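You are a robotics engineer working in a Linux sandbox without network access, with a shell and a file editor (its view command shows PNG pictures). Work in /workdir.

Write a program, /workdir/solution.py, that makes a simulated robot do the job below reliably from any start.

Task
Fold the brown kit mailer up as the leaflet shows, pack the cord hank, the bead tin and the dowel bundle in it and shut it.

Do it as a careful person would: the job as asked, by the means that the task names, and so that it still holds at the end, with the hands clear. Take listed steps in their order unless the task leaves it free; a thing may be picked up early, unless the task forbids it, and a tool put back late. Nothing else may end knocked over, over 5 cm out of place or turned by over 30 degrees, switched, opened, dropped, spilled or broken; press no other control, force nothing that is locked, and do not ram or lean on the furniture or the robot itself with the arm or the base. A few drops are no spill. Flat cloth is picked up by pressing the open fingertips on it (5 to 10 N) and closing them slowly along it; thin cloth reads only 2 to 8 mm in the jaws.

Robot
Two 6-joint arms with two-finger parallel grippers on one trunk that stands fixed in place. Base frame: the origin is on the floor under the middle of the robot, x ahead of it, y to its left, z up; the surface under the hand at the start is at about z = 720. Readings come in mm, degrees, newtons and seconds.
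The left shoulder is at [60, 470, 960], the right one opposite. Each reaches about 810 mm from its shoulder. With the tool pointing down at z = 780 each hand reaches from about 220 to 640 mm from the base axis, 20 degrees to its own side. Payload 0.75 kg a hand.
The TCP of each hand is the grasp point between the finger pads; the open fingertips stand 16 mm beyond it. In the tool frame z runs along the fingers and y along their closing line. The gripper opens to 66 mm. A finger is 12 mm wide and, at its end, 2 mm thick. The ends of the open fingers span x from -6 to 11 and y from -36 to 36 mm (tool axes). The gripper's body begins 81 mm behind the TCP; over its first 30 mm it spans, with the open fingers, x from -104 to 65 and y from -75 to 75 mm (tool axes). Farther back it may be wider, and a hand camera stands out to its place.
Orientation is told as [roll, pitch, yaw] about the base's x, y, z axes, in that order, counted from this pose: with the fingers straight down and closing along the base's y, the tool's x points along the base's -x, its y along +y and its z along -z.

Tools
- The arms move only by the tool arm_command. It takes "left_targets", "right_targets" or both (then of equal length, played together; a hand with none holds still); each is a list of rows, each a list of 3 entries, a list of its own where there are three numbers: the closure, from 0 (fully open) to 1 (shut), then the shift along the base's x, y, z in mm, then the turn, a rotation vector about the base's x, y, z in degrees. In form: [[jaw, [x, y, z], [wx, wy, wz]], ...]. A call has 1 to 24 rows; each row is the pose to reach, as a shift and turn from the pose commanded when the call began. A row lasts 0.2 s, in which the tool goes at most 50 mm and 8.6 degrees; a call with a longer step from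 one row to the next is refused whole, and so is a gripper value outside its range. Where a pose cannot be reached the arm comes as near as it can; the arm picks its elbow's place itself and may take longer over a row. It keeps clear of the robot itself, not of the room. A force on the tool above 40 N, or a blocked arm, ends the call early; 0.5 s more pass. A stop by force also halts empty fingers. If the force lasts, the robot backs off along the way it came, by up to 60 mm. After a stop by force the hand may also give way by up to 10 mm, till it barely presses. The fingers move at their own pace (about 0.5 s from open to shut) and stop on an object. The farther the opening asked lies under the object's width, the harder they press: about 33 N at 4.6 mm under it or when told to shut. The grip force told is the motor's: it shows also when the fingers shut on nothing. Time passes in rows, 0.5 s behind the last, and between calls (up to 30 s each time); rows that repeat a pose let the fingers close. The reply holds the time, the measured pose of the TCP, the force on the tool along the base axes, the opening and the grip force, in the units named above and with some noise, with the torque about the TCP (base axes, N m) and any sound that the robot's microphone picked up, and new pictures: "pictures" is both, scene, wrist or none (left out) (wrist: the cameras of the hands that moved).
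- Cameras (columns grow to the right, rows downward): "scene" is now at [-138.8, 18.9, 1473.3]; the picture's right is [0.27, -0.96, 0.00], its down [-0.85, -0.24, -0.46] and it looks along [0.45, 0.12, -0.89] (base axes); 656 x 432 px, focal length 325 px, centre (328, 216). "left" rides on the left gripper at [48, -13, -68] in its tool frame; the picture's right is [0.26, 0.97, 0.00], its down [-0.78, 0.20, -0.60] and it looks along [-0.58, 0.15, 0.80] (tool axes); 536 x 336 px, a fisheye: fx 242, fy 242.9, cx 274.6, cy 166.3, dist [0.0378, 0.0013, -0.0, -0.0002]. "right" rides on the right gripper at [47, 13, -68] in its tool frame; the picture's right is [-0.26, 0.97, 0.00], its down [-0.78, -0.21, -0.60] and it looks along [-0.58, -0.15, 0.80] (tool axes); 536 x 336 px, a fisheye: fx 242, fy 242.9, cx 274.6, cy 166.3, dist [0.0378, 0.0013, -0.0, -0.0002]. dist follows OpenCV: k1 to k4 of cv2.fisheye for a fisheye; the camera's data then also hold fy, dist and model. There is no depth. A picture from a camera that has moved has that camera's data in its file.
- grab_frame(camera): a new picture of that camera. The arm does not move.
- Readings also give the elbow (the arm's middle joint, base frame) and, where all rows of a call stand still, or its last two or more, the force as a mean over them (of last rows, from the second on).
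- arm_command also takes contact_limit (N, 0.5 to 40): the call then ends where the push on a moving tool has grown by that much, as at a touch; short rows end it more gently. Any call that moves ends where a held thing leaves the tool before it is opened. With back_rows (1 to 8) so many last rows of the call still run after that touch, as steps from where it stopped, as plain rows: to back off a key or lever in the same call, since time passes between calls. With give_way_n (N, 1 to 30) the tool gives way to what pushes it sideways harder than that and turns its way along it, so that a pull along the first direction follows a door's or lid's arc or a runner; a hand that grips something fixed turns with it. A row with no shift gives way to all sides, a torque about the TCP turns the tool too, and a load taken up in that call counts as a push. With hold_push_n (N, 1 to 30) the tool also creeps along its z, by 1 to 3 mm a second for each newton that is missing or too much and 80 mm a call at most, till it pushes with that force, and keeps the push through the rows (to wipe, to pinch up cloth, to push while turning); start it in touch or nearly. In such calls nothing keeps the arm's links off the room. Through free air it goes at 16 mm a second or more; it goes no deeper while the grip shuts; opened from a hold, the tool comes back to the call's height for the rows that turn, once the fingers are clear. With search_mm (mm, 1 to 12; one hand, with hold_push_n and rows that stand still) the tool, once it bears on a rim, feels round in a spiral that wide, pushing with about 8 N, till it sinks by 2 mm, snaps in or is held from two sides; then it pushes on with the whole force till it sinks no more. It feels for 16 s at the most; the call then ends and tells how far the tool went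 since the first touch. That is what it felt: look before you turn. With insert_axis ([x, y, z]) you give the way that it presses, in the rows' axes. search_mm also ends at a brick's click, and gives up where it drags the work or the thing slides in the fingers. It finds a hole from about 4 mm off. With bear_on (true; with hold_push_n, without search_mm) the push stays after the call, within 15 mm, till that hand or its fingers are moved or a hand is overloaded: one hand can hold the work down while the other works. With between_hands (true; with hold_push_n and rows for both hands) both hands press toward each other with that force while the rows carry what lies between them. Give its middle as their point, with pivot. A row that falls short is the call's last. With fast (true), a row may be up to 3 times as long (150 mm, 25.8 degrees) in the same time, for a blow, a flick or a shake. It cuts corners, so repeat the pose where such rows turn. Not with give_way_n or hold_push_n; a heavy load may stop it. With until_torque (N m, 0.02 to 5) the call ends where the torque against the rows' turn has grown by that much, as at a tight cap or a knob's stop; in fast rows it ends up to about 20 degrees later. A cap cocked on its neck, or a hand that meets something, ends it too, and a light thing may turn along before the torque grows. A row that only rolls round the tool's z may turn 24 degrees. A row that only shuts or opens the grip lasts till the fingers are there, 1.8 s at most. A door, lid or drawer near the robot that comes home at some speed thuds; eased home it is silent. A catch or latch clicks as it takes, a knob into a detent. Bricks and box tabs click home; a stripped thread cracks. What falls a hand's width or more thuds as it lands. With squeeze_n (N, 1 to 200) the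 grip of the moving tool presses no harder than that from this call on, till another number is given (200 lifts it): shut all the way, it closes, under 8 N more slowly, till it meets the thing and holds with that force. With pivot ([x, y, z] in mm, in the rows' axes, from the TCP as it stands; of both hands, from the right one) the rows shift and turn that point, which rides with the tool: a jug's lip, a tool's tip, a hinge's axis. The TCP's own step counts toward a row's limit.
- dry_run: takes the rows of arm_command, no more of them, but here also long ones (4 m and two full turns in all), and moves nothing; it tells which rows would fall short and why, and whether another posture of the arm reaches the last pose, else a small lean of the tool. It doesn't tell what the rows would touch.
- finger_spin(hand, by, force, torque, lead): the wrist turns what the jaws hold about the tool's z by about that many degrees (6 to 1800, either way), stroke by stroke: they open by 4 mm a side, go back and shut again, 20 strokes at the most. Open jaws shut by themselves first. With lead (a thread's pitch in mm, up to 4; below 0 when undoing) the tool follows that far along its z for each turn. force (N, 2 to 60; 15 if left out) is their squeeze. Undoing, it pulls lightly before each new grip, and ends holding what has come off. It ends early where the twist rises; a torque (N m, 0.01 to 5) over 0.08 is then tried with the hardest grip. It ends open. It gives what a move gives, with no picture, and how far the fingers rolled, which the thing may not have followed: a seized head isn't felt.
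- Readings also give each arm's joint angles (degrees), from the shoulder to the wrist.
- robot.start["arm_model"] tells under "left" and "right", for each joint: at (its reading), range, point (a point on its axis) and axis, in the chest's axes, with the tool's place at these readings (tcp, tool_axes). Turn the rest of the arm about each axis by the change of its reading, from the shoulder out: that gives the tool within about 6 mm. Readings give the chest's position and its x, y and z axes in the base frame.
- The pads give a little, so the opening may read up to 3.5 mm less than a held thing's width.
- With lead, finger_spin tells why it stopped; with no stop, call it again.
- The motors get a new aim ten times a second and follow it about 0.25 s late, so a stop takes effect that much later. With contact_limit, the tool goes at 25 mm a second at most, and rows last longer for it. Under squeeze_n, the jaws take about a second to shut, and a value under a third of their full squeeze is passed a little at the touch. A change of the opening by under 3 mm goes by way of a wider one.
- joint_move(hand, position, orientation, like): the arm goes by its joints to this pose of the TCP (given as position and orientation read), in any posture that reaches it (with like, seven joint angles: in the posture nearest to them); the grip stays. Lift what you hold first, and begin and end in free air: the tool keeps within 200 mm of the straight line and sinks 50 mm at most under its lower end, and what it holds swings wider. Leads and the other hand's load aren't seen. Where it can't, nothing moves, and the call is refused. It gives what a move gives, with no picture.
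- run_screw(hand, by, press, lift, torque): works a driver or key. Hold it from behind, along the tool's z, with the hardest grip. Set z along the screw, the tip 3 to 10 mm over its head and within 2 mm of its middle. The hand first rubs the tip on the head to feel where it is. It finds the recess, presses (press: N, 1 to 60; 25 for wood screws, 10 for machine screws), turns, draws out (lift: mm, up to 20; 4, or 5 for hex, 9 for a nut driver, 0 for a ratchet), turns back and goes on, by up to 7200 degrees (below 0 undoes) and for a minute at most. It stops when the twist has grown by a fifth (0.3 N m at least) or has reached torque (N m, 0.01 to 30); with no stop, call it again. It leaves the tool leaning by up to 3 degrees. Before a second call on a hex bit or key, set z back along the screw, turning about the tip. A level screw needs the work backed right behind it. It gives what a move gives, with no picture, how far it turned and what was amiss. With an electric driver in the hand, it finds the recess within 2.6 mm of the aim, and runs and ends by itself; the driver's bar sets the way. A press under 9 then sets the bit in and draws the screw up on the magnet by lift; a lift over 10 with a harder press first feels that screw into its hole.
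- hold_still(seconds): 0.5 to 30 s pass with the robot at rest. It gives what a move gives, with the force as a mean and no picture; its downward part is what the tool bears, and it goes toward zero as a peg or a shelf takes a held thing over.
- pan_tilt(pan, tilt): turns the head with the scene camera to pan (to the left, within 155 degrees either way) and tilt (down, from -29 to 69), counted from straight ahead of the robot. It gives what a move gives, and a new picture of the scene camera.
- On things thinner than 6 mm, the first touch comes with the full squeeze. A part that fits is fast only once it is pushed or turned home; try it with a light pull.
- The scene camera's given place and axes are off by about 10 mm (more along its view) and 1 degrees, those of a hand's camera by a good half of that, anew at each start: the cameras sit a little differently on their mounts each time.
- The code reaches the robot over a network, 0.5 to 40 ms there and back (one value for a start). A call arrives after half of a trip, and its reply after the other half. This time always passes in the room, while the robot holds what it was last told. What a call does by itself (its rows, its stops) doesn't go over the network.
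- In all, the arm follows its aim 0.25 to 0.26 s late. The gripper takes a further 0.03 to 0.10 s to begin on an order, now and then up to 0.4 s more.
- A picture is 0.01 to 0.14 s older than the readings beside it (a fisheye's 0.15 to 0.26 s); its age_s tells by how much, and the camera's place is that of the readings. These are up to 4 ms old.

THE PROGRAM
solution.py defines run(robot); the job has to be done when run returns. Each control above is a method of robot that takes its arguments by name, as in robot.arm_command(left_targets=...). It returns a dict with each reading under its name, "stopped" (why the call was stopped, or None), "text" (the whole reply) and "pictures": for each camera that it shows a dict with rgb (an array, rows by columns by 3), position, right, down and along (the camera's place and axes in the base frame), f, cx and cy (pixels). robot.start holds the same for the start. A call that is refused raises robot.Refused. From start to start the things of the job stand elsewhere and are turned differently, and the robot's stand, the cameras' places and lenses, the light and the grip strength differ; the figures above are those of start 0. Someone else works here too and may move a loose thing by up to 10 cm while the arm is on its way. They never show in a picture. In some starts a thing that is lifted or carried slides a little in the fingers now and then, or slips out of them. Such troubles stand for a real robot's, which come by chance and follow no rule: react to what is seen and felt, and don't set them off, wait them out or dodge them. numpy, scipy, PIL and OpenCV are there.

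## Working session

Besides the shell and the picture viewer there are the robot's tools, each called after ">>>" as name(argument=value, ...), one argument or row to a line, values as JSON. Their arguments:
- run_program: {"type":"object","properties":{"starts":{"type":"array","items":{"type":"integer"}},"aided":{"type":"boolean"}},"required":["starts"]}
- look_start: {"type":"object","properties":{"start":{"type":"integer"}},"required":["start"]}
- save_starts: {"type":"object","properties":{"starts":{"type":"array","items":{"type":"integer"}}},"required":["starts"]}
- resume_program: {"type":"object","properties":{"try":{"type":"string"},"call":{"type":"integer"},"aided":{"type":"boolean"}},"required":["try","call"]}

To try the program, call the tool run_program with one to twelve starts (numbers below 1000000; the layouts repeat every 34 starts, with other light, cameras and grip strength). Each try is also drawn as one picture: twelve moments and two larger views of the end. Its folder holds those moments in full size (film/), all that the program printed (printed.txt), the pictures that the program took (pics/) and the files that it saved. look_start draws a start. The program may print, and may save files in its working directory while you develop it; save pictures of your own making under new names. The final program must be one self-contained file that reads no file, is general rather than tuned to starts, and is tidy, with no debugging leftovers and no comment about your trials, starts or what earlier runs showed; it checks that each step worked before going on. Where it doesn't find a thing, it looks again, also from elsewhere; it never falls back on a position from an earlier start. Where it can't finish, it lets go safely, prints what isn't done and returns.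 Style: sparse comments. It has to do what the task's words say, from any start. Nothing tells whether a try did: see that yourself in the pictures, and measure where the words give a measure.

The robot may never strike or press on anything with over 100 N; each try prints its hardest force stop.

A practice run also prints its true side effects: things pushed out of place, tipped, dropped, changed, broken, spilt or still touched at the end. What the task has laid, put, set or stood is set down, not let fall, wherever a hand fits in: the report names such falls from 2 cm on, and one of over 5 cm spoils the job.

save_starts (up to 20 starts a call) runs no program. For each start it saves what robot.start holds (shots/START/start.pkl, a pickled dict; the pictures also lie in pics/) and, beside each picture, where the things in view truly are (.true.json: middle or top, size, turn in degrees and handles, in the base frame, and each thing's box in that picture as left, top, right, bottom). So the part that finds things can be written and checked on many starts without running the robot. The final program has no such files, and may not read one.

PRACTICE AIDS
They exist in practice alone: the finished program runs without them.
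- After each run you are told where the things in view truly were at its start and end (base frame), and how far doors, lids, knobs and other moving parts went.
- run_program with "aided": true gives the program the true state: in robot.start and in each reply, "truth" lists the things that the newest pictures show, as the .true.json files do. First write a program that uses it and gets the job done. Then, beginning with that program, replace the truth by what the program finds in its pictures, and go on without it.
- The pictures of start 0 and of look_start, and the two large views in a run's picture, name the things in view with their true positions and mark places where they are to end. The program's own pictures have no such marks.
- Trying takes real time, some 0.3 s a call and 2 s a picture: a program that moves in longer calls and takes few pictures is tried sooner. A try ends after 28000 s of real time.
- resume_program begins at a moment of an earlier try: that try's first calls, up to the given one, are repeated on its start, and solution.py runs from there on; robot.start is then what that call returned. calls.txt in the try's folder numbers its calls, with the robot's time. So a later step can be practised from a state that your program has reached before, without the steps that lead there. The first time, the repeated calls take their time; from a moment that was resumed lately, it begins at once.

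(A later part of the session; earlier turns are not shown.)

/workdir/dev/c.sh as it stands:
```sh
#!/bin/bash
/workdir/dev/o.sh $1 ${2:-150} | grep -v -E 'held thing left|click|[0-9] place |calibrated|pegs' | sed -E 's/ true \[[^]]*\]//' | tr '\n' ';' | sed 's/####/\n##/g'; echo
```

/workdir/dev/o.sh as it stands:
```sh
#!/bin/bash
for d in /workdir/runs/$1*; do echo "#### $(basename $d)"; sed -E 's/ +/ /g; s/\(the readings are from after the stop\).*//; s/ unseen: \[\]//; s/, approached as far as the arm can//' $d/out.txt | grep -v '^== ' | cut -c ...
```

```bash
cd /workdir; dev/c.sh 081 | sed -n '2,4p;6,7p' | cut -c1-5000
```

```text
## 081_start1; 20 search 6 bead 0.92 [-1. -2. 82.] cord 0.82 [ -2. 1. 182.] dowe 0.78 [ 3. -1. -1.]; 30 seen [373. -5. 11.] s0.80 ; 39 seen [359. -4. 6.] s0.76 ;PRINT lift the lid: a place is out of the right hand's reach; 46 seen [359. -5. 6.] s0.73 B=2(-0) Lid=-2(0) rW=-1(0);PRINT lift the lid: a place is out of the right hand's reach; 53 seen [359. -4. 6.] s0.74 B=1(-0) Lid=-1(0) rW=-2(0);PRINT lift the lid: a place is out of the right hand's reach; 60 seen [359. -4. 6.] s0.72 B=1(-0) Lid=-1(0) rW=-1(0);PRINT lift the lid: a place is out of the right hand's reach; 67 seen [359. -4. 6.] s0.75 B=1(-0) Lid=-1(0) rW=-1(0);PRINT lift the lid: a place is out of the right hand's reach; 74 seen [359. -4. 6.] s0.74 B=1(-0) Lid=-1(0) rW=-1(0);PRINT lift the lid: a place is out of the right hand's reach; 81 seen [359. -4. 6.] s0.74 B=2(-0) Lid=-2(0) rW=-1(0);PRINT lift the lid: a place is out of the right hand's reach; 88 seen [359. -4. 6.] s0.73 B=1(0) Lid=-1(-0) rW=-1(0);GAVE UP could not lift the lid;
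## 081_start10; 23 search 9 bead 0.87 [ -1. 2. -42.] cord 0.76 [-2. 6. 2.] dowe 0.83 [ -2. 1. 181.]; 24 locate dowel bundle [ 496. -255. 155.] [ 499.1 -255.5 -24.7];PRINT move the dowel bundle out of the way: the dowel bundle is not in the fingers; 34 seen [303. 33. -12.] s0.85 ; 36 search 6 dowe 0.82 [ 1. 1. 181.]; 36 locate dowel bundle [ 504. -304. 158.] [ 503.1 -305.5 -22.7]; 37 locate cord hank [495. 154. 2.] [494.1 152.5 1.3]; 59 seen [308. 26. -2.] s0.91 ; 90 seen [309. 25. -2.] s0.84 B=35(34) Lid=0(8) rW=19(15);100 seen [400. 20. -0.] s0.84 ;116 seen [400. 20. -0.] s0.87 B=79(81) Lid=5(2) lBE=2(-8) rBE=3(-8) rW=-1(-2);139 seen [402. 22. 1.] s0.91 F=47(48) lBE=2(-8) rFE=21(20) rBE=2(-8);155 seen [404. 23. 2.] s0.96 F=85(86) lFE=-1(-0) lBE=1(-8) rFE=-1(-2);178 seen [404. 25. 3.] s0.96 F=81(82) B=75(76) rFE=91(92) rBE=84(84);200 seen [405. 24. 3.] s0.98 F=81(82) B=77(76) lFE=87(89) lBE=83(85);215 seen [405. 24. 2.] s0.97 F=85(86) B=86(85);231 seen [406. 24. 2.] s0.97 rO=5(0) rT=-2(1) rI=11(17);245 seen [406. 24. 2.] s0.96 rO=48(49) rT=53(49) rI=17(18);263 seen [403. 16. 1.] s0.95 rO=90(90) rT=80(80) rI=96(99);272 seen [403. 16. 1.] s0.95 rO=90(90) rT=70(88) rI=104(92);288 seen [403. 14. 0.] s0.95 lO=1(-0) lT=0(7) lI=13(8) rT=69(88) rI=105(92);302 seen [403. 13. 0.] s0.91 lO=49(49) lT=41(50) lI=17(10) rT=68(88) rI=105(92);320 seen [395. 17. 1.] s0.95 lO=89(90) lT=75(80) lI=103(99) rT=66(88) rI=106(92);329 seen [396. 16. 1.] s0.95 lFE=80(89) lO=89(90) lT=66(88) lI=110(91) rT=65(88) rI=107(92);331 locate bead tin [532. 232. 0.] [533.1 230.5 42.3];344 seen [394. 9. 3.] s0.93 lFE=80(89) lBE=80(89) lT=65(88) lI=112(91) rT=64(88) rI=108(92);344 locate bead tin [419. -30. 0.] [416.1 -31.5 62.3];345 locate cord hank [490. 332. -0.] [490.1 327.5 -0.7];360 seen [393. 8. 3.] s0.94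 lFE=80(89) lBE=80(89) lT=65(88) lI=113(91) rT=63(88) rI=109(92);360 locate cord hank [422. 36. 91.] [424.1 35.5 -87.7];361 locate dowel bundle [ 503. -308. 158.] [ 503.1 -305.5 -22.7];374 seen [392. 9. 3.] s0.94 lFE=80(89) lT=64(88) lI=114(91) rT=62(88) rI=110(92);374 locate dowel bundle [382. 7. 93.] [380.1 9.5 92.3];391 seen [393. 9. 3.] s0.94 B=85(85) Lid=2(1) Tk=73(77) lFE=80(89) lT=64(88) lI=114(91) rBE=80(89) rT=61(88) rI=110(92) rW=-11(-2);405 seen [367. 10. 17.] s0.92 B=88 Lid=7(2) lT=63(88) lI=114(91) lW=3(2) rT=60(88) rI=111(92) rW=-11(-2);418 seen [344. 10. 28.] s0.95 B=87(91) Lid=9(2) lT=63(88) lI=115(91) lW=4(3) rT=60(88) rI=113(92); !! 419 ['travel:1004', 'press_ridge:1472', 'steady:1485'] ["left hand out of reach: row 11 (row 11: the arm would meet the robot's body; short by 4.0;PRINT fold the left wing: an arm fell short;423 seen [345. 9. 28.] s0.96 B=86 Lid=9(2) lT=62(88) lI=116(91) lW=3(3) rT=59(88) rI=114(92); !! 424 ['travel:1004', 'press_ridge:1472', 'steady:1485'] ["left hand out of reach: row 7 (row 7: the arm would meet the robot's body; short by 4.0 m;PRINT fold the left wing: an arm fell short;428 seen [345. 9. 28.] s0.95 B=86 Lid=10(2) lT=62(88) lI=116(91) lW=4(3) rT=58(88) rI=115(92);GAVE UP could not fold the left wing;
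## 081_start12; 19 search 6 bead 0.94 [ -2. 0. -26.] cord 0.79 [ 0. 4. -0.] dowe 0.82 [ -2. -0. 179.]; 20 locate dowel bundle [ 550. -202. 140.] [ 553. -200.8 -41.2]; 42 seen [348. 22. -2.] s0.92 ; 73 seen [349. 22. -1.] s0.83 B=38(34) Lid=-4(8) rW=18(18); 83 seen [401. 21. -0.] s0.81 ; 99 seen [400. 22. -0.] s0.86 B=79(82) Lid=3(-2) rBE=1(-8) rW=-0(-3);122 seen [402. 24. 2.] s0.89 F=48(48) rFE=20(21);136 seen [405. 24. 3.] s0.91 F=80(80) lFE=-1(-1) rFE=10(8);150 seen [407. 25. 3.] s0.90 F=87(87) lFE=-8(-9) rFE=-2(-3);172 seen [407. 25. 3.] s0.91 F=83(83) B=71(73) rFE=90(90) rBE=87(87);194 seen [407. 25. 3.] s0.93 F=84(83) B=75(76) lFE=90(90) lBE=85(87);209 seen [407. 25. 3.] s0.92 F=88(87) B=86(86);225 seen [407. 26. 3.] s0.92 rO=4(0) rT=-0(11) rI=10(5);239 seen [408. 26. 4.] s0.90 rO=47(49) rT=47(53) rI=20(6);258 seen [409. 18. 3.] s0.94 rO=88(90) rT=61(81) rI=112(98);267 seen [409. 18. 2.] s0.93 rO=88(90) rT=56(90) rI=115(89);283 seen [409. 17. 2.] s0.92 lO=1(0) lT=2(2) lI=10(13) rT=56(90) rI=115(89);297 seen [410. 16. 2.] s0.92 lO=48(49) lT=46(52) lI=22(14) rT=56(90) rI=116(89);316 seen [402. 24. 3.] s0.93 lO=89(90) lT=77(82) lI=97(97) rT=56(90) rI=116(89);324 seen [402. 24. 3.] s0.92 lBE=80(89) lO=89(90) lT=80(90) lI=96(89) rT=55(90) rI=116(89);325 locate bead tin [459. 414. 0.] [460. 414.2 25.8];338 seen [400. 18. 4.] s0.93 lBE=80(89) lT=78(90) rT=54(90) rI=118(89);338 locate bead tin [429. -22. 0.] [426. -22.8 -52.2];339 locate cord hank [559. 200. 16.] [560. 198.2 15.8];352 seen [400. 18. 5.] s0.92 lBE=80(89) lT=77(90) lI=100(89) rT=52(90) rI=119(89);352 locate cord hank [427. 42. 93.] [428. 44.2 -85.2];353 locate dowel bundle [ 523. -283. -1.] [ 523. -275.8 -1.2];367 seen [400. 17. 4.] s0.93 lBE=80(89) lT=74(90) lI=100(89) rT=51(90) rI=120(89);367 locate dowel bundle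 [389. 25. 95.] [387. 21.2 -86.2];383 seen [400. 18. 4.] s0.97 B=85(86) Lid=3(1) Tk=74(77) lBE=80(89) lT=73(90) lI=102(89) rT=50(90) rI=121(89);396 seen [376. 18. 17.] s0.97 B=89 Lid=5(2) lT=73(90) lI=104(89) lW=5(3) rFE=79(90) rT=50(90) rI=121(89);409 seen [332. 3. 46.] s0.99 B=87(91) Lid=8(1) lFE=79(89) lT=71(90) lI=104(89) lW=4(3) rFE=80(89) rT=51(90) rI=123(89); !! 410 ['travel:1004', 'press_ridge:1472', 'steady:1485'] ["left hand out of reach: row 8 (row 8: the arm would meet the robot's body; short by 17.0 ;PRINT fold the left wing: an arm fell short;414 seen [331. 3. 46.] s0.90 B=87(91) Lid=7(1) lFE=79(89) lT=68(90) lI=102(89) lW=4(3) rFE=79(89) rT=51(90) rI=123(89); !! 416 ['travel:1004', 'press_ridge:1472', 'steady:1485'] ["left hand out of reach: row 2 (row 2: the arm would meet the robot's body; short by 3.0 m;PRINT fold the left wing: an arm fell short;420 seen [331. 3. 46.] s0.92 B=87(91) Lid=7(1) lFE=78(89) lT=67(90) lI=103(89) lW=4(3) rFE=78(89) rT=51(90) rI=123(89);GAVE UP could not fold the left wing;
## 081_start3; 19 search 6 bead 0.94 [ -3. -0. -48.] cord 0.78 [ -5. -1. 181.] dowe 0.84 [ -1. 2. 180.]; 20 locate dowel bundle [ 387. -202. 44.] [ 388.9 -203.1 -136.3]; 39 seen [323. 26. 1.] s0.92 ; 71 seen [325. 27. 2.] s0.83 B=33(35) Lid=3(8) rW=18(12); 81 seen [400. 20. -0.] s0.79 ; 97 seen [399. 20. -0.] s0.83 B=82(84) Lid=6(1) rW=-4(-2);119 seen [400. 21. 0.] s0.86 F=45(47) rFE=22(21);134 seen [402. 22. 2.] s0.90 F=85(87) lFE=-6(-9) rFE=-1(-2);155 seen [401. 23. 2.] s0.92 F=80(82) B=77(79) rFE=89(91) rBE=91(89);176 seen [402. 23. 1.] s0.92 F=80(83) B=78(79) lFE=88(91) lBE=87(85);191 seen [401. 22. 1.] s0.91 F=86(87) B=85(85);209 seen [402. 22. 1.] s0.91 rO=3(0) rT=-0(6) rI=10(8);223 seen [402. 22. 2.] s0.91 rO=48(49) rT=48(49) rI=12(10);241 seen [401.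 12. -0.] s0.93 rO=90(90) rT=70(80) rI=106(99);249 seen [401. 12. -0.] s0.91 rO=90(90) rT=61(89) rI=113(90);265 seen [401. 11. -1.] s0.92 lO=-0(0) lT=1(2) lI=16(15) rT=60(89) rI=114(90);279 seen [400. 9. -1.] s0.89 lO=48(49) lT=49(51) lI=19(16) rT=61(89) rI=115(90);301 seen [395. 3. -1.] s0.93 lO=89(90) lT=77(81) lI=101(99) rT=60(89) rI=114(90);309 seen [395. 3. -1.] s0.91 lBE=80(89) lO=89(90) lT=82(88) lI=97(92) rT=60(89) rI=114(90);310 locate bead tin [326. 350. 0.] [329.9 347.9 47.7];324 seen [393. -4. 1.] s0.91 lBE=79(89) rT=60(89) rI=114(90);324 locate bead tin [419. -47. 0.] [417.9 -47.1 -13.3];325 locate cord hank [523. 318. 162.] [524.9 314.9 -18.3];338 seen [390. -3. 2.] s0.92 lBE=80(89) rT=59(89) rI=115(90);338 locate cord hank [418. 16. 90.] [420.9 16.9 -88.3];339 locate dowel bundle [ 391. -282. -1.] [ 392.9 -280.1 178.7];352 seen [390. -3. 1.] s0.93 lT=77(88) rT=60(89) rI=115(90);352 locate dowel bundle [380. -2. 92.] [378.9 -6.1 -89.3];369 seen [392. -3. 0.] s0.92 B=84(85) Lid=4(1) Tk=75(78) lBE=79(89) lT=77(88) lI=101(92) rT=59(89) rI=115(91);383 seen [370. 0. 13.] s0.93 B=89(91) Lid=4(2) lT=76(88) lI=103(92) lW=5(3) rT=58(89) rI=115(90);397 seen [324. -12. 41.] s0.97 B=85(91) Lid=11(2) lT=74(88) lI=104(92) lW=6(3) rT=57(89) rI=116(90); !! 399 ['travel:1004', 'press_ridge:1472', 'steady:1485'] ["left hand out of reach: row 11 (row 11: the arm would meet the robot's body; short by 5.0;PRINT fold the left wing: an arm fell short; !! 400 ['withdraw:1061', 'try_once:1760', 'attempt:1766'] ["left hand out of reach: row 3 (row 3: the arm would meet the robot's body; short by 18.0 ;405 seen [325. -12. 41.] s0.86 B=84(91) Lid=13(2) lT=72(88) lI=105(92) lW=7(3) rT=53(89) rI=116(90); !! 407 ['travel:1004', 'press_ridge:1472', 'steady:1485'] ["left hand out of reach: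 row 11 (row 11: the arm would meet the robot's body; short by 4.0;PRINT fold the left wing: an arm fell short;412 seen [325. -12. 41.] s0.86 B=83(91) Lid=14(2) lT=71(88) lI=107(92) lW=10(3) rT=53(89) rI=114(90);GAVE UP could not fold the left wing;
## 081_start5; 19 search 6 bead 0.85 [ -1. 1. 144.] cord 0.77 [ 1. -2. 0.] dowe 0.82 [ -3. -0. 180.]; 20 locate dowel bundle [ 460. -281. 93.] [ 463.6 -284. -86.7];PRINT lift the lid: a flap slid off the right fingertip; 44 seen [307. 34. -2.] s0.82 B=3(-0) Lid=-3(0) rW=2(4); 75 seen [309. 33. -2.] s0.76 B=35(34) Lid=-0(8) rW=18(14); 85 seen [400. 22. -0.] s0.80 ;101 seen [400. 22. -1.] s0.87 B=79(81) Lid=3(1) rW=0(-2);122 seen [401. 24. 1.] s0.87 F=45(46) rFE=23(22);136 seen [403. 24. 2.] s0.91 F=79(81) lFE=1(-1) rFE=10(8);150 seen [404. 24. 2.] s0.90 F=84(86) lFE=-3(-6) rFE=-2(-3);173 seen [405. 25. 2.] s0.92 F=80(82) B=78(79) rFE=89(92) rBE=84(85);193 seen [405. 25. 2.] s0.93 F=80(82) B=74(74) lFE=87(89) lBE=86(86);208 seen [405. 25. 2.] s0.94 F=85(86) B=85(85);226 seen [405. 28. 2.] s0.93 rO=2(0) rT=-0(2) rI=11(13);240 seen [406. 27. 3.] s0.92 rO=48(49) rT=49(51) rI=21(14);261 seen [403. 24. 3.] s0.89 rO=89(90) rT=62(81) rI=112(98);269 seen [403. 24. 3.] s0.90 rO=90(90) rT=57(88) rI=115(92);285 seen [404. 22. 2.] s0.90 lO=2(0) lT=-1(2) lI=12(13) rT=57(88) rI=116(92);299 seen [405. 23. 2.] s0.91 lO=48(49) lT=45(52) lI=24(15) rT=58(88) rI=117(92);318 seen [405. 31. 3.] s0.91 lO=90(90) lT=75(80) lI=91(99) rT=57(88) rI=116(92);327 seen [405. 30. 3.] s0.93 lBE=80(89) lO=89(90) lT=77(88) lI=99(91) rT=57(88) rI=116(92);329 locate bead tin [534. 257. 0.] [ 533.6 256. -143.7];342 seen [403. 24. 4.] s0.92 lBE=79(89) lT=75(88) rT=56(88) rI=116(92);342 locate bead tin [429. -15. 0.] [ 427.6 -16. -141.7];343 locate cord hank [308. 325.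 3.] [305.6 322. -0.7];356 seen [402. 23. 4.] s0.94 lBE=79(89) lT=75(88) lI=102(91) rT=56(88) rI=117(92);356 locate cord hank [426. 47. 91.] [429.6 47. -89.7];357 locate dowel bundle [ 468. -284. 1.] [ 466.6 -279. 0.3];371 seen [399. 22. 2.] s0.94 lT=75(88) lI=103(91) rBE=78(89) rT=56(88) rI=117(92);371 locate dowel bundle [388. 18. 92.] [386.6 20. 91.3];388 seen [401. 22. 1.] s0.96 B=85(86) Lid=3(1) Tk=75(77) lBE=79(89) lT=74(88) lI=104(91) rBE=77(89) rT=57(88) rI=117(92);401 seen [378. 26. 13.] s0.95 B=88 Lid=6(2) lT=73(88) lI=106(91) lW=5(2) rBE=79(90) rT=58(88) rI=116(92);414 seen [332. 15. 40.] s0.97 B=87(91) Lid=6(2) lT=71(88) lI=107(91) lW=2(1) rT=59(88) rI=118(92);PRINT fold the left wing: a place is out of the left hand's reach;418 seen [334. 15. 40.] s0.92 B=84 Lid=11(2) lT=68(88) lI=107(91) lW=3(1) rT=58(88) rI=118(92);PRINT fold the left wing: a place is out of the left hand's reach;422 seen [333. 15. 40.] s0.94 B=82 Lid=14(2) lT=67(88) lI=108(91) lW=11(1) rT=58(88) rI=119(92);GAVE UP could not fold the left wing;
```

```bash
cd /workdir; python3 dev/lg.py 081_start10 383 406 'lW|B|Lid|Tk'; echo; ls runs/079*; python3 dev/lg.py 079 0 60 'lW|rW|B|Lid|Tk' | head -60
```

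```text
383 fold_tuck:1497 L(70 62 192.6)e(1 -1 -1)f(-2 2 1)g2 box 392 12 721 3/0 B=85 Tk=-1
384 fold_tuck:1500 L(38 61 177.9)e(-6 -2 36)f(0 -2 5)g2 box 393 12 721 3/0 Lid=2 Tk=64
385 fold_tuck:1500 L(43 61 141.9)e(-1 -2 0)f(-6 5 7)g2 box 393 12 721 3/0 lW=-6 Lid=1 Tk=137
386 fold_tuck:1501 L(43 61 141.8)e(-1 -2 -0)f(-6 4 7)g2 R(-14 -89 60.6)e(-1 2 -2)f(5 1 23)g0 box 393 12 721 3/0 lW=-6 Lid=1 Tk=137
387 fold_tuck:1502 L(38 63 170.3)e(2 -0 -1)f(3 -3 -8)g30 box 393 12 721 3/0 lW=-1 Lid=1 Tk=77
388 fold_tuck:1503 L(15 130 175.6)e(4 2 -2)f(5 -4 -7)g30 box 393 12 721 3/0 B=85 lW=-1 Lid=1
389 unpin:1046 R(-12 -108 92.2)e(1 2 -1)f(7 7 -6)g0 box 393 12 721 3/0 lW=-1 Lid=1 Tk=77
390 travel:1004 L(-72 143 181.2)e(3 -0 4)f(4 -2 -4)g66 R(-74 -143 176.9)e(1 -0 -0)f(7 6 -2)g66 box 393 12 721 3/0 lW=-1 Tk=77
391 look_down:1069 box 393 12 721 3/0 lW=-1 Tk=77
392 travel:1004 L(-6 157 140.8)e(-95 -46 30)f(-7 2 1)g0 R(-41 -121 131.1)e(-28 -30 36)f(-5 -5 2)g0 box 393 12 721 3/0 lW=-1
393 travel:1004 L(89 202 110.0)e(-0 -0 -1)f(-8 1 4)g0 R(-13 -91 94.0)e(0 -1 -1)f(-5 -6 4)g0 box 393 12 721 3/0 B=85 lW=-1 Lid=1 Tk=77
394 press_ridge:1473 R(-12 -91 72.3)e(1 -1 0)f(1 1 4)g0 box 393 12 721 3/0 B=85 lW=-1 Lid=1 Tk=77
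395 press_ridge:1474 R(-15 -91 60.6)e(-2 -0 -2)f(1 -2 8)g0 box 393 12 721 3/0 B=85 lW=-1 Lid=1 Tk=77
396 press_ridge:1478 R(-15 -91 60.3)e(-2 -0 -3)f(2 -2 22)g0 box 393 12 721 3/0 B=85 lW=-1 Lid=1 Tk=77
397 fold_wing:1518 L(86 120 110.1)e(-2 2 -1)f(-6 3 5)g0 box 393 12 721 3/0 lW=-1
398 fold_wing:1518 L(90 119 111.0)e(2 1 -0)f(-8 4 4)g0 box 393 12 721 3/0 lW=-1
399 fold_wing:1519 L(59 57 115.0)e(8 5 1)f(-7 5 3)g0 box 384 14 723 7/1 lW=4 Lid=2 Tk=76
400 fold_wing:1520 L(60 55 114.9)e(9 3 1)f(-5 4 3)g0 R(-16 -89 60.4)e(-3 2 -3)f(1 -1 22)g0 box 383 14 722 8/0 lW=2 Lid=2 Tk=76
401 fold_wing:1521 L(45 152 115.5)e(3 0 2)f(7 -4 -7)g0 box 375 16 722 12/0 lW=2 Lid=2
402 unpin:1046 R(-12 -109 92.3)e(1 2 -1)f(7 6 -5)g0 box 375 16 721 12/0 lW=2
403 travel:1004 L(-38 135 144.3)e(37 -8 -33)f(8 -4 -3)g66 R(-46 -131 137.4)e(29 12 -40)f(7 6 -5)g66 box 368 14 721 16/0 lW=2 Tk=76
404 travel:1004 L(-74 142 177.5)e(1 -1 1)f(6 -5 -3)g66 R(-75 -143 176.5)e(0 0 -0)f(7 6 -4)g66 box 367 13 721 17/0 lW=2 Lid=2 Tk=76
405 look_down:1069 box 367 13 721 17/0 lW=2 Lid=2 Tk=76
406 travel:1004 L(2 168 137.9)e(-76 -35 24)f(1 -3 3)g0 R(-45 -110 136.0)e(-32 -19 41)f(-7 -2 1)g0 box 367 13 721 17/0 lW=2 Tk=76

box_373.pkl
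box_386.pkl
box_399.pkl
box_412.pkl
box_425.pkl
box_448.pkl
calls.txt
cps.pkl
film
film.png
log.pkl
out.txt
pics
printed.txt
solution.py
```

```bash
cd /workdir; cat src/c_panels.py; cat src/c_see.py
```

```text
# ---------------------------------------------------------------- the hinged panels

def mirrored(half):
    return half + [(x, -y) for x, y in half[::-1]]


def panel_table():
    """name -> parent, a point of the crease, its axis and the outline, all as on the flat blank."""
    table = {
        'base': (None, (0, 0), (1, 0), mirrored([(-54, 93), (54, 93)])),
        'front': ('base', (-54, 0), (0, 1), mirrored([(-54, 90), (-111, 90)])),
        'back': ('base', (54, 0), (0, -1), mirrored([(54, 90), (112, 90)])),
        'lid': ('back', (112, 0), (0, -1), mirrored([(112, 82), (216.7, 82)])),
        'tuck': ('lid', (216.7, 0), (0, -1), mirrored([(216.7, 79), (250, 79), (259, 76), (266, 69), (269, 58)]))}
    for hand, s in SIDE.items():
        for name, parent, y, outline in (
                ('front ear', 'front', 90, [(-57, 90), (-61, 139), (-93, 139), (-108, 114), (-109, 90)]),
                ('back ear', 'back', 90, [(57, 90), (61, 139), (93, 139), (108, 114), (109, 90)]),
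                ('outer', 'base', 93.2, [(-55, 93.2), (-55, 151.2), (55, 151.2), (55, 93.2)]),
                ('top', hand + ' outer', 151.2, [(-51, 151.2), (-51, 158.1), (51, 158.1), (51, 151.2)]),
                ('inner', hand + ' top', 158.1, [(-51, 158.1), (-48, 214), (48, 214), (51, 158.1)]),
                ('wing', 'lid', 82, [(114, 82), (116, 94), (122, 105), (135, 116), (159, 132), (192, 132), (211, 82)])):
            table[hand + ' ' + name] = (parent, (0, s * y), (s, 0), [(x, s * y) for x, y in outline])
    return {name: (parent, vec(*at, CARD / 2), vec(*axis, 0), np.c_[outline, np.full(len(outline), CARD / 2)])
            for name, (parent, at, axis, outline) in table.items()}


PANELS = panel_table()


def folded(angles):
    """name -> shift and turn that take a panel from the flat blank to its place."""
    places = {None: (np.zeros(3), np.eye(3))}
    for name, (parent, at, axis, _) in PANELS.items():
        p, R = places[parent]
        bend = turn(axis * angles.get(name, 0.))
        places[name] = p + R @ (at - bend @ at), R @ bend
    del places[None]
    return places


# ---------------------------------------------------------------- room for the hands

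def block(low, high, spacing=9.):
    """Points that fill the space between two sections (z, x from, x to, y from, y to)."""
    points = []
    for z, x0, x1, y0, y1 in np.linspace(low, high, int(abs(high[0] - low[0]) / spacing) + 2):
        xs, ys = (np.linspace(a, b, int(abs(b - a) / spacing) + 2) for a, b in ((x0, x1), (y0, y1)))
        points += [(x, y, z) for x in xs for y in ys]
    return np.array(points)


SIZES = {'bead tin': (44, 44, 20), 'cord hank': (84, 41, 20), 'dowel bundle': (110, 25, 17)}
FINGER = [(15.6, -1.2, 8.3, -.4, 1.1), (-30, -17, 19, 3.6, 17.3), (-55, -24, 31, 4, 26), (-81, -24, 25, 4, 28)]
FINGER_POINTS = np.vstack([block(a, b) for a, b in zip(FINGER, FINGER[1:])])
BODY_POINTS = np.vstack([block((-81, -30, 22, -75, 75), (-111, -30, 22, -75, 75), 12),
                         block((-95, -104, 0, -26, 26), (-142, -104, 0, -26, 26), 12),
                         block((-64, 40, 66, -30, 30), (-95, 20, 66, -30, 30), 12),
                         block((-111, -36, 36, -36, 36), (-235, -36, 36, -36, 36), 20)])


def hand_points(way, load=None):
    """load: the size of a thing between the fingers."""
    finger = FINGER_POINTS + (0, (load[1] if load else way.jaw) / 2, 0)
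    points = [finger, finger * (1, -1, 1), BODY_POINTS]
    if load:
        section = -load[0] / 2, load[0] / 2, -load[1] / 2, load[1] / 2
        points.append(TIP + block((-16, *section), (5, *section)))
    return way.p + (np.vstack(points) - TIP) @ way.R.T


def card_points(box, angles):
    points = []
    for name, (p, R) in folded(angles).items():
        (x0, y0, z), (x1, y1, _) = PANELS[name][3].min(0), PANELS[name][3].max(0)
        points.append(p + np.unique(block((z, x0, x1, y0, y1), (z, x0, x1, y0, y1), 7), axis=0) @ R.T)
    return box(np.vstack(points))


# ---------------------------------------------------------------- the mailer in pictures

NAMES = list(PANELS)


def panel_edges(length=17.):
    """Short pieces of all outlines (panel, middle, half length, outward direction), and the outlines as half planes."""
    pieces, bounds = [], np.zeros((len(NAMES), 10, 3), np.float32)
    for k, name in enumerate(NAMES):
        corners = PANELS[name][3]
        for i, (a, b) in enumerate(zip(corners, np.roll(corners, -1, 0))):
            out = unit(np.cross(b - a, UP))
            out *= np.sign(out @ (a - corners.mean(0)))
            bounds[k, i] = *out[:2], -out @ a
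            n = int(round(np.linalg.norm(b - a) / length))
            pieces += [(k, a + (b - a) * (j + .5) / n, (b - a) / n / 2, out) for j in range(n)]
    return [np.array(column) for column in zip(*pieces)], bounds


(EDGE_PANEL, EDGE_AT, EDGE_HALF, EDGE_OUT), BOUNDS = panel_edges()
Edges = namedtuple('Edges', 'index face px along normal alone weight scale')


class Shape:
    """The mailer at a place and with its panels at given angles."""

    def __init__(self, box, angles):
        self.box, self.angles = box, angles
        p, R = map(np.array, zip(*folded(angles).values()))
        self.p, self.R = box(p), box.R @ R

    def turned(self, vectors, index=slice(None)):
        return np.einsum('nij,nj->ni', self.R[EDGE_PANEL[index]], vectors)

    def points(self, index=slice(None), face=0.):
        return self.p[EDGE_PANEL[index]] + self.turned(EDGE_AT[index] + np.outer(face, UP), index)

    def hits(self, eye, points):
        """For each panel and point, how far behind the point the line of sight meets the panel."""
        start = np.float32(np.einsum('kji,kj->ki', self.R, eye - self.p))[:, :, None]
        rays = np.float32(self.R.transpose(0, 2, 1)) @ np.float32(points - eye).T
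        share = (CARD / 2 - start[:, 2]) / (rays[:, 2] + 1e-9)
        flat = start + share[:, None] * rays
        flat[:, 2] = 1
        return np.where(((BOUNDS @ flat).max(1) <= 0) & (share > 0), (share - 1) * np.linalg.norm(points - eye, axis=1), np.inf)

    def edges(self, view):
        """The pieces of outline that should show in a view. alone: no card lies behind them."""
        at, half, normal = self.points(), self.turned(EDGE_HALF), self.R[EDGE_PANEL, :, 2]
        aside = unit(np.cross(at - view.p, half))
        aside *= np.where((aside * self.turned(EDGE_OUT)).sum(1) < 0, -1, 1)[:, None]
        face = CARD / 2 * np.clip(4 * (aside * normal).sum(1), -1, 1)
        at = at + face[:, None] * normal
        px, along, across = view.project(np.array([at, at + half, at + aside]))
        along, across = along - px, across - px
        n = unit(along[:, ::-1] * (1, -1) + 1e-9)
        scale, rows = (across * n).sum(1), np.arange(len(at))
        before, beside = np.split(self.hits(view.p, np.vstack([at, at + 3.5 * aside])), 2, 1)
        before[EDGE_PANEL, rows] = np.inf
        next_to = beside.argmin(0)
        gap = beside[next_to, rows]
        flush = (np.abs(gap) < 9) & (np.abs((self.R[next_to, :, 2] * normal).sum(1)) > .94)
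        size = np.hypot(*along.T)
        ok = (before.min(0) > -2.5) & ~flush & (gap > -12) & (size > 1) & view.open(px)
        return Edges(rows[ok], face[ok], px[ok], along[ok], (n * np.sign(scale)[:, None])[ok], np.isinf(gap)[ok],
                     np.sqrt(np.minimum(size, 12) / 10)[ok], np.abs(scale)[ok])


def evidence(view, edges, slack):
    """How well each edge shows within about slack mm of its place, and how many pixels off."""
    width = np.maximum(slack * edges.scale, 1.)[:, None]
    stride = max(1., np.median(width) / 2) if len(width) else 1.
    s = np.arange(-7, 8) * stride
    px = edges.px[:, None, None] + s[:, None, None] * edges.normal[:, None, None] + vec(-.7, 0, .7)[:, None] * edges.along[:, None, None]
    line = sample(view.tones, px.reshape(len(px), -1, 2)).reshape(len(px), len(s), 3, 2).mean(2)
    fall = line[:, :-2] - line[:, 2:]
    strength = np.where(edges.alone[:, None], fall[..., 0] / .09, np.abs(fall[..., 1]) / .16)
    near = np.exp(-.5 * (s[1:-1] / width) ** 2)
    k, i = np.clip((np.tanh(strength) * near).argmax(1), 1, len(s) - 4), np.arange(len(px))
    k = np.clip(k + np.array([strength[i, k - 1], strength[i, k], strength[i, k + 1]]).argmax(0) - 1, 1, len(s) - 4)
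    a, b, c = strength[i, k - 1], strength[i, k], strength[i, k + 1]
    off = s[k + 1] + stride * np.clip(.5 * (a - c) / np.minimum(a - 2 * b + c, -1e-6), -1, 1)
    return (np.tanh(strength) * near).max(1), off


def agreement(views, shape, slack):
    total = 0.
    for view in views:
        edges = shape.edges(view)
        if len(edges.px):
            total += (edges.weight * (evidence(view, edges, slack)[0] - .4) * np.where(edges.alone, 1, .8)).sum()
    return total


def outline_share(views, shape):
    found = []
    for view in views:
        edges = shape.edges(view)
        found += list(evidence(view, edges, 2.5)[0][edges.alone] > .5) if len(edges.px) else []
    return np.sum(found) / max(len(found), 30)


def slide_shape(views, shape, reach, twist, pace):
    """The place near by where the outline lies best along the border of what looks like card."""
    shifts, yaws = np.arange(-reach, reach + 1, pace), np.arange(-twist, twist + .1, pace / 2.5)
    grid = np.array([(x, y, 0) for x in shifts for y in shifts])
    score = np.zeros((len(yaws), len(grid)))
    for view in views:
        edges = shape.edges(view)
        edges = Edges(*(column[edges.alone] for column in edges))
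        if len(edges.px):
            local, inward = shape.box.local(shape.points(edges.index)), (pace * edges.scale + 1)[:, None] * edges.normal
            warmth = cv2.GaussianBlur(view.tones[..., 0], (0, 0), pace * np.median(edges.scale) / 2)
            for i, yaw in enumerate(yaws):
                px = view.project(Frame(*shape.box.values() + (0, 0, yaw))(local) + grid[:, None])
                fall = np.tanh((sample(warmth, px - inward) - sample(warmth, px + inward)) / .14)
                score[i] += np.where(view.open(px), fall, .3) @ edges.weight
    i, j = np.unravel_index(score.argmax(), score.shape)
    return Shape(Frame(*shape.box.values() + (*grid[j, :2], yaws[i])), shape.angles)


def refine_shape(views, shape, spread, slacks):
    """Fits place and angles to the edges; each camera may give a little."""
    start = np.r_[shape.box.values(), [shape.angles[n] for n in NAMES], np.zeros(6 * len(views))]
    spread = np.r_[100, 100, 50, [spread[n] for n in NAMES], np.tile([.25, .25, .25, .8, .8, .8], len(views))]
    cut, poses = 3 + len(NAMES), [v.true_pose for v in views]
    x = np.r_[start[:cut], np.concatenate([v.give for v in views])]

    def parts(x):
        return Shape(Frame(*x[:3]), dict(zip(NAMES, x[3:cut]))), [(p + g[3:], turn(g[:3]) @ R) for (p, R), g in zip(poses, x[cut:].reshape(-1, 6))]

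    for slack in slacks:
        found = []
        for view in views:
            edges = shape.edges(view)
            worth, off = evidence(view, edges, slack) if len(edges.px) else (np.zeros(0),) * 2
            weight = edges.weight * np.clip(2 * worth - .5, 0, 1) * np.where(edges.alone, 1, .5)
            found.append((edges, edges.px + off[:, None] * edges.normal, weight, np.maximum(slack * edges.scale / 2.2, .5)))

        def misses(x):
            shape, cameras = parts(x)
            return np.concatenate([((view.project(shape.points(e.index, e.face), pose) - px) * e.normal).sum(1) / width
                                   for view, pose, (e, px, _, width) in zip(views, cameras, found)])

        miss, weight = misses(x), np.concatenate([f[2] for f in found])
        slope = np.array([misses(x + step) - miss for step in np.eye(len(x)) * .02]).T / .02
        step = np.zeros(len(x))
        for _ in range(5):
            trust = .5 * weight / (1 + (miss + slope @ step) ** 2)
            step = -np.linalg.solve(slope.T * trust @ slope + np.diag(spread ** -2.), slope.T @ (trust * miss) + (x - start) / spread ** 2)
        x = x + step
        shape, cameras = parts(x)
        for view, pose, give in zip(views, cameras, x[cut:].reshape(-1, 6)):
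            (view.p, view.R), view.give = pose, give
    return shape


def bends(name, angles):
    """The angles that a panel may have, with those of the panels that fold with it."""
    hand, _, part = name.partition(' ')
    if part == 'outer':
        return [{name: a, hand + ' top': min(.7 * b, b / 2 + 16, 90), hand + ' inner': b - min(.7 * b, b / 2 + 16, 90)}
                for a in (0, 8, *range(20, 91, 7)) for b in (range(0, 50, 5) if a < 15 else range(10, 181, 10))]
    if name == 'lid' and angles['tuck'] > 50:
        return [{name: a, 'tuck': t} for a in range(-14, 93, 2) for t in {76, 76 if a < 40 else min(110, 177 - a)}]
    low, high, pace = {'front': (0, 92, 4), 'back': (0, 92, 2), 'lid': (-14, 92, 2), 'tuck': (-4, 112, 4)}.get(name, (-20, 112, 4))
    return [{name: a} for a in range(low, high + 1, pace)]


def surprise(angles, expected):
    return sum(min(1., abs(a - expected[name]) / 25) for name, a in angles.items())


def bend_shape(views, shape, names, expected, reluctance):
    """Tries each of the named panels at all its angles."""
    for name in [n for n in NAMES if n in names and n.split()[-1] not in ('base', 'top', 'inner')]:
        def worth(change):
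            return agreement(views, Shape(shape.box, dict(shape.angles, **change)), 3.5) - reluctance * surprise(change, expected)
        options = bends(name, shape.angles)
        shape = Shape(shape.box, dict(shape.angles, **max([{n: shape.angles[n] for n in options[0]}] + options, key=worth)))
    return shape


def fit_shape(views, shape, names, expected, reluctance):
    """From a guess to the nearest shape that fits: (its worth, the shape)."""
    for view in views:
        (view.p, view.R), view.give = view.true_pose, np.zeros(6)
    shape = refine_shape(views, shape, dict.fromkeys(NAMES, 1.), (6, 4))
    spread = {name: 12. if name in names else 4. for name in NAMES}
    for slacks in ((5, 3.5), (3.5, 2.5, 2.5)):
        shape = refine_shape(views, bend_shape(views, shape, names, expected, reluctance), spread, slacks)
    shape.share = outline_share(views, shape)
    return agreement(views, shape, 2.5) - surprise(shape.angles, expected), shape


def find_shape(views, box, guesses, changed):
    """guesses: sets of angles, the likeliest first. Looks farther afield while the outline fits badly."""
    def best_of(shapes, names, reluctance):
        return max(fits + [fit_shape(views, shape, names, guesses[0], reluctance) for shape in shapes], key=lambda fit: fit[0])

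    fits = []
    fits = [best_of([slide_shape(views, Shape(box, angles), 24, 6.4, 4) for angles in guesses], changed, 1.5)]
    if fits[0][1].share < .72:
        fits = [best_of([slide_shape(views, slide_shape(views, Shape(box, angles), 130, 32, 10), 12, 4.8, 4) for angles in guesses], changed, 1.5)]
    if fits[0][1].share < .85:
        fits = [best_of([fits[0][1]], NAMES, 4)]
    return fits[0][1]
```

```bash
cd /workdir; ls -d runs/07[5-9]* runs/08*; python3 dev/lg.py 079 373 450 'lW|rW|B|Lid|Tk' | cut -c1-200 | head -80
```

```text
runs/075_start0
runs/075_start11
runs/075_start30
runs/075_start7
runs/076_start0
runs/076_start11
runs/076_start30
runs/076_start7
runs/077_start0
runs/077_start15
runs/077_start23
runs/077_start30
runs/077_start32
runs/077_start4
runs/078_start15
runs/078_start23
runs/078_start30
runs/078_start32
runs/078_start4
runs/078_start9
runs/079_start9
runs/080_start1
runs/080_start10
runs/080_start12
runs/080_start2
runs/080_start3
runs/080_start5
runs/080_start6
runs/080_start8
runs/081_start1
runs/081_start10
runs/081_start12
runs/081_start2
runs/081_start3
runs/081_start5
runs/081_start6
runs/081_start8
373 look_down:757 box 392 19 721 0/0 lW=-1 rW=-2 Tk=75
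374 travel:692 L(-4 153 145.3)e(-92 -49 34)f(-5 2 1)g0 R(-38 -119 129.4)e(-25 -28 34)f(-6 -6 2)g0 box 392 19 721 0/0 lW=-1 rW=-2
375 travel:692 L(89 202 112.6)e(1 0 1)f(-7 1 4)g0 R(-12 -90 94.4)e(1 1 -1)f(-5 -6 2)g0 box 392 19 721 0/0 B=85 lW=-1 Lid=1 rW=-2 Tk=75
376 press_ridge:1148 R(-14 -92 71.1)e(-1 -1 -1)f(1 -0 4)g0 box 392 19 721 0/0 B=85 lW=-1 Lid=1 rW=-2 Tk=75
377 press_ridge:1149 R(-15 -92 61.1)e(-2 -2 -2)f(-1 -3 11)g0 box 392 19 721 0/0 B=85 lW=-1 Lid=1 rW=-2 Tk=75
378 press_ridge:1153 R(-15 -92 61.1)e(-2 -2 -2)f(2 2 26)g0 box 392 19 721 0/0 B=85 lW=-1 Lid=1 rW=-2 Tk=75
379 fold_wing:1193 L(87 118 112.0)e(-0 1 0)f(-7 2 4)g0 box 392 19 722 0/0 lW=-1 rW=-2
380 fold_wing:1194 L(46 55 115.6)e(0 1 1)f(-8 5 4)g0 box 391 19 722 1/0 lW=152 Lid=-6 rW=-2 Tk=75
381 fold_wing:1195 L(47 54 115.6)e(1 0 1)f(-7 5 4)g0 R(-15 -93 61.2)e(-2 -2 -2)f(0 -0 26)g0 box 392 19 722 0/0 lW=153 Lid=-6 rW=-2 Tk=75
382 fold_wing:1196 L(42 151 115.6)e(0 -0 1)f(7 -3 -7)g0 box 392 19 722 0/0 lW=87 rW=-2
383 unpin:734 R(-12 -110 92.9)e(1 1 -0)f(7 6 -6)g0 box 392 19 721 0/0 lW=87 rW=-2
384 travel:692 L(-35 134 147.4)e(40 -9 -30)f(6 -3 -6)g66 R(-47 -130 137.0)e(28 13 -40)f(7 7 -5)g66 box 392 19 721 0/0 lW=87 rW=-2
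385 travel:692 L(-75 143 177.2)e(0 0 0)f(7 -4 -2)g66 R(-75 -142 177.0)e(0 1 0)f(6 5 -4)g66 box 392 19 721 0/0 lW=87 rW=-2 Tk=75
386 look_down:757 box 392 19 721 0/0 lW=87 rW=-2 Tk=75
387 travel:692 L(-40 138 144.1)e(-69 -17 28)f(-6 2 2)g0 R(-40 -119 132.9)e(-27 -28 38)f(-5 -5 1)g0 box 392 19 721 0/0 lW=87 rW=-2
388 travel:692 L(30 155 117.1)e(1 -0 1)f(-4 1 4)g0 R(-11 -89 96.1)e(2 2 1)f(-6 -7 1)g0 box 392 19 721 0/0 lW=87 Lid=-1 rW=-2
389 press_ridge:1148 R(-13 -90 72.1)e(0 0 0)f(1 0 3)g0 box 392 19 721 0/0 lW=87 rW=-2
390 press_ridge:1149 R(-14 -92 61.3)e(-1 -1 -2)f(0 -1 10)g0 box 392 19 722 0/0 lW=87 rW=-2
391 press_ridge:1153 R(-14 -92 61.4)e(-1 -1 -2)f(2 1 26)g0 box 392 19 722 0/0 lW=87 rW=-2
392 fold_wing:1193 L(26 109 117.4)e(-0 -1 1)f(-6 3 3)g0 box 392 19 722 0/0 lW=87 rW=-2
393 fold_wing:1194 L(46 53 115.7)e(0 -0 0)f(-8 4 4)g0 box 392 19 722 0/0 lW=155 Lid=-4 rW=-2 Tk=75
394 fold_wing:1195 L(47 53 115.9)e(1 -0 1)f(-8 4 3)g0 R(-14 -92 61.4)e(-1 -2 -2)f(2 1 27)g0 box 392 19 722 0/0 lW=155 Lid=-4 rW=-2 Tk=75
395 fold_wing:1196 L(40 152 116.1)e(1 1 1)f(8 -2 -7)g0 box 392 19 722 0/0 lW=92 rW=-2
396 unpin:734 R(-12 -110 93.1)e(1 1 0)f(7 7 -5)g0 box 392 19 721 0/0 lW=92 rW=-2
397 travel:692 L(-37 136 146.3)e(38 -7 -31)f(6 -3 -4)g66 R(-48 -132 137.3)e(27 11 -40)f(6 7 -4)g66 box 392 19 721 0/0 lW=92 rW=-2
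398 travel:692 L(-75 144 176.6)e(0 1 -0)f(7 -4 -2)g66 R(-76 -143 177.5)e(-1 0 0)f(7 7 -4)g66 box 392 19 721 0/0 lW=92 rW=-2 Tk=75
399 look_down:757 box 392 19 721 0/0 lW=92 rW=-2 Tk=75
400 travel:692 L(-42 120 131.7)e(-29 29 37)f(-6 4 2)g0 R(-6 -157 141.0)e(-90 45 29)f(-6 -3 1)g0 box 392 19 721 0/0 lW=92 rW=-2
401 travel:692 L(-13 90 95.3)e(-0 -0 0)f(-5 6 2)g0 R(84 -202 112.7)e(0 0 1)f(-7 -1 3)g0 box 392 19 721 0/0 B=84 lW=92 Lid=-2 rW=-2 Tk=75
402 press_ridge:1148 L(-14 91 73.0)e(-1 0 1)f(2 -1 4)g0 box 392 19 721 0/0 B=84 lW=92 Lid=-2 rW=-2 Tk=75
403 press_ridge:1149 L(-15 91 61.2)e(-2 0 -2)f(2 -1 12)g0 box 392 19 721 0/0 B=84 lW=92 Lid=-2 rW=-2 Tk=75
404 press_ridge:1153 L(-14 92 60.8)e(-1 1 -2)f(-0 1 24)g0 box 392 19 722 0/0 B=84 lW=92 Lid=-2 rW=-2 Tk=75
405 fold_wing:1193 R(82 -117 112.4)e(-1 -0 1)f(-7 -4 4)g0 box 392 19 722 0/0 lW=92 rW=-1
406 fold_wing:1194 R(43 -55 115.1)e(2 -0 0)f(-8 -6 4)g0 box 392 19 723 0/1 lW=92 Lid=-5 rW=149 Tk=75
407 fold_wing:1195 L(-14 92 61.1)e(-1 2 -2)f(-1 1 25)g0 R(44 -54 115.0)e(2 -0 0)f(-8 -5 4)g0 box 393 19 723 0/1 lW=92 Lid=-5 rW=149 Tk=75
408 fold_wing:1196 R(40 -153 112.5)e(4 -1 -2)f(7 3 -7)g0 box 393 19 723 0/1 lW=92 rW=84
409 unpin:734 L(-13 111 93.3)e(0 0 0)f(6 -6 -5)g0 box 393 19 721 0/0 lW=92 rW=84
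410 travel:692 L(-49 133 138.8)e(26 -10 -38)f(7 -6 -4)g66 R(-38 -136 144.1)e(37 7 -33)f(8 4 -5)g66 box 393 19 721 0/0 lW=92 rW=84
411 travel:692 L(-76 143 176.0)e(-1 0 -1)f(8 -6 -3)g66 R(-75 -144 176.6)e(0 -1 -0)f(8 5 -2)g66 box 393 19 721 0/0 lW=92 rW=84 Tk=75
412 look_down:757 box 393 19 721 0/0 lW=92 rW=84 Tk=75
413 travel:692 L(-42 120 131.6)e(-29 30 37)f(-5 4 2)g0 R(-39 -139 142.0)e(-69 18 26)f(-7 -3 2)g0 box 393 19 721 0/0 lW=92 rW=84
414 travel:692 L(-12 91 94.1)e(1 0 -1)f(-4 5 3)g0 R(32 -157 113.5)e(1 -0 -2)f(-7 -2 4)g0 box 393 19 721 0/0 lW=92 Lid=-1 rW=84
415 press_ridge:1148 L(-12 91 71.2)e(1 0 -1)f(2 0 4)g0 box 393 19 721 0/0 lW=92 rW=84
416 press_ridge:1149 L(-15 91 61.5)e(-2 0 -2)f(1 0 9)g0 box 393 19 721 0/0 lW=92 rW=84
417 press_ridge:1153 L(-15 92 61.2)e(-2 1 -2)f(5 -5 23)g0 box 393 19 722 0/1 lW=92 rW=84
418 fold_wing:1193 R(25 -109 115.1)e(-1 2 -1)f(-5 -3 4)g0 box 393 19 723 0/1 lW=92 rW=84
419 fold_wing:1194 R(44 -54 115.6)e(1 -1 1)f(-8 -4 5)g0 box 393 19 723 0/1 lW=92 Lid=-4 rW=152 Tk=75
420 fold_wing:1195 L(-15 93 61.0)e(-2 2 -2)f(4 -3 24)g0 R(46 -54 116.2)e(2 -1 1)f(-8 -5 4)g0 box 393 19 724 1/2 lW=92 Lid=-4 rW=152 Tk=75
421 fold_wing:1196 R(40 -153 113.7)e(3 -2 -1)f(8 4 -7)g0 box 393 19 724 1/2 lW=92 rW=89
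422 unpin:734 L(-13 111 93.8)e(0 0 1)f(6 -6 -6)g0 box 393 19 721 1/0 lW=91 rW=89
423 travel:692 L(-49 133 139.9)e(26 -10 -37)f(7 -6 -4)g66 R(-38 -137 143.9)e(37 6 -33)f(8 4 -4)g66 box 393 19 721 1/0 lW=91 rW=89
424 travel:692 L(-75 143 177.5)e(-0 0 0)f(6 -6 -2)g66 R(-75 -144 178.0)e(0 -1 1)f(8 6 -3)g66 box 393 19 721 1/0 lW=91 rW=89 Tk=75
425 look_down:757 box 393 19 721 1/0 lW=91 rW=89 Tk=75
426 travel:692 L(-16 114 179.4)e(-100 -19 1)f(-7 3 1)g66 R(-51 -125 143.9)e(-38 -35 49)f(-5 -4 3)g0 box 393 19 721 1/0 lW=91 rW=89 Tk=75
427 travel:692 L(83 133 178.6)e(-0 0 -0)f(-10 3 3)g66 R(-13 -92 95.0)e(0 -2 -0)f(-6 -6 2)g0 box 393 19 721 1/0 B=85 lW=91 Lid=-1 rW=89 Tk=75
428 press_ridge:1148 R(-12 -90 73.8)e(1 1 2)f(1 1 4)g0 box 393 19 721 1/0 B=85 lW=91 Lid=-1 rW=89 Tk=75
429 press_ridge:1149 R(-14 -92 61.0)e(-1 -1 -2)f(-0 0 13)g0 box 393 19 721 1/0 B=85 lW=91 Lid=-1 rW=89 Tk=75
430 press_ridge:1153 R(-13 -92 61.1)e(-0 -1 -2)f(1 0 21)g0 box 393 19 721 1/0 B=85 lW=91 Lid=-1 rW=89 Tk=75
431 shut:1220 L(58 84 164.5)e(-2 -2 1)f(0 0 4)g66 box 393 19 722 1/0 B=85 lW=91 Lid=-1 rW=89 Tk=75
432 shut:1220 L(60 86 163.0)e(-0 0 -0)f(-9 3 2)g66 box 393 19 722 1/0 B=85 lW=91 Lid=-1 rW=89 Tk=75
433 shut:1221 L(47 56 152.2)e(1 1 -2)f(2 0 3)g66 box 393 19 722 1/0 lW=91 Lid=3 rW=89 Tk=75
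434 shut:1224 L(40 57 149.9)e(5 2 6)f(10 -3 -2)g38 box 393 19 721 1/0 lW=91 Lid=9 rW=89 Tk=102
435 shut:1224 L(18 57 139.8)e(7 2 5)f(9 -4 -0)g41 box 393 19 721 1/0 lW=91 Lid=12 rW=89 Tk=113
436 shut:1224 L(1 57 127.0)e(7 2 6)f(8 -3 -3)g37 box 392 20 721 1/0 lW=91 Lid=26 rW=89 Tk=122
437 shut:1224 L(-13 56 112.2)e(5 1 7)f(2 1 2)g41 box 391 20 721 2/0 lW=91 Lid=38 rW=89 Tk=121
438 shut:1224 L(-22 55 94.8)e(3 0 3)f(3 -2 4)g37 box 391 20 721 2/0 lW=91 rW=89 Tk=126
439 shut:1224 L(-26 55 79.9)e(4 -0 5)f(1 1 10)g39 box 391 20 721 2/0 lW=92 rW=89 Tk=127
440 shut:1225 L(-39 56 82.7)e(9 1 7)f(1 -1 -0)g65 box 391 20 721 2/0 lW=92 rW=89 Tk=99
441 shut:1226 L(-50 56 62.4)e(2 1 1)f(-5 4 9)g64 box 391 20 721 2/0 lW=92 rW=89 Tk=88
442 shut:1227 L(-52 56 61.6)e(0 1 0)f(2 -2 14)g64 box 391 20 721 2/0 lW=92 rW=89 Tk=88
443 shut:1228 L(-53 56 61.3)e(-1 1 -0)f(1 -1 15)g64 R(-14 -91 60.9)e(-1 -1 -2)f(1 0 21)g0 box 391 20 721 2/0 lW=92 rW=89 Tk=88
444 shut:1230 L(-44 56 93.4)e(1 1 1)f(-1 -1 -6)g64 box 391 20 721 2/0 lW=92 Lid=91 rW=89
445 unpin:734 R(-14 -110 92.1)e(-1 0 -1)f(7 5 -5)g0 box 391 20 721 2/0 lW=92 Lid=91 rW=89
446 travel:692 L(-80 125 163.7)e(-5 -18 -13)f(6 -5 -4)g64 R(-37 -127 121.7)e(38 16 -55)f(5 4 -5)g66 box 391 20 721 2/0 lW=92 Lid=91 rW=89
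447 travel:692 L(-74 145 176.6)e(1 2 -0)f(7 -5 -3)g64 R(-76 -144 175.9)e(-1 -1 -1)f(6 5 -3)g66 box 391 20 721 2/0 lW=92 Lid=91 rW=89
448 look_down:757 B=91 lW=92 Lid=91 rW=89 Tk=88
```

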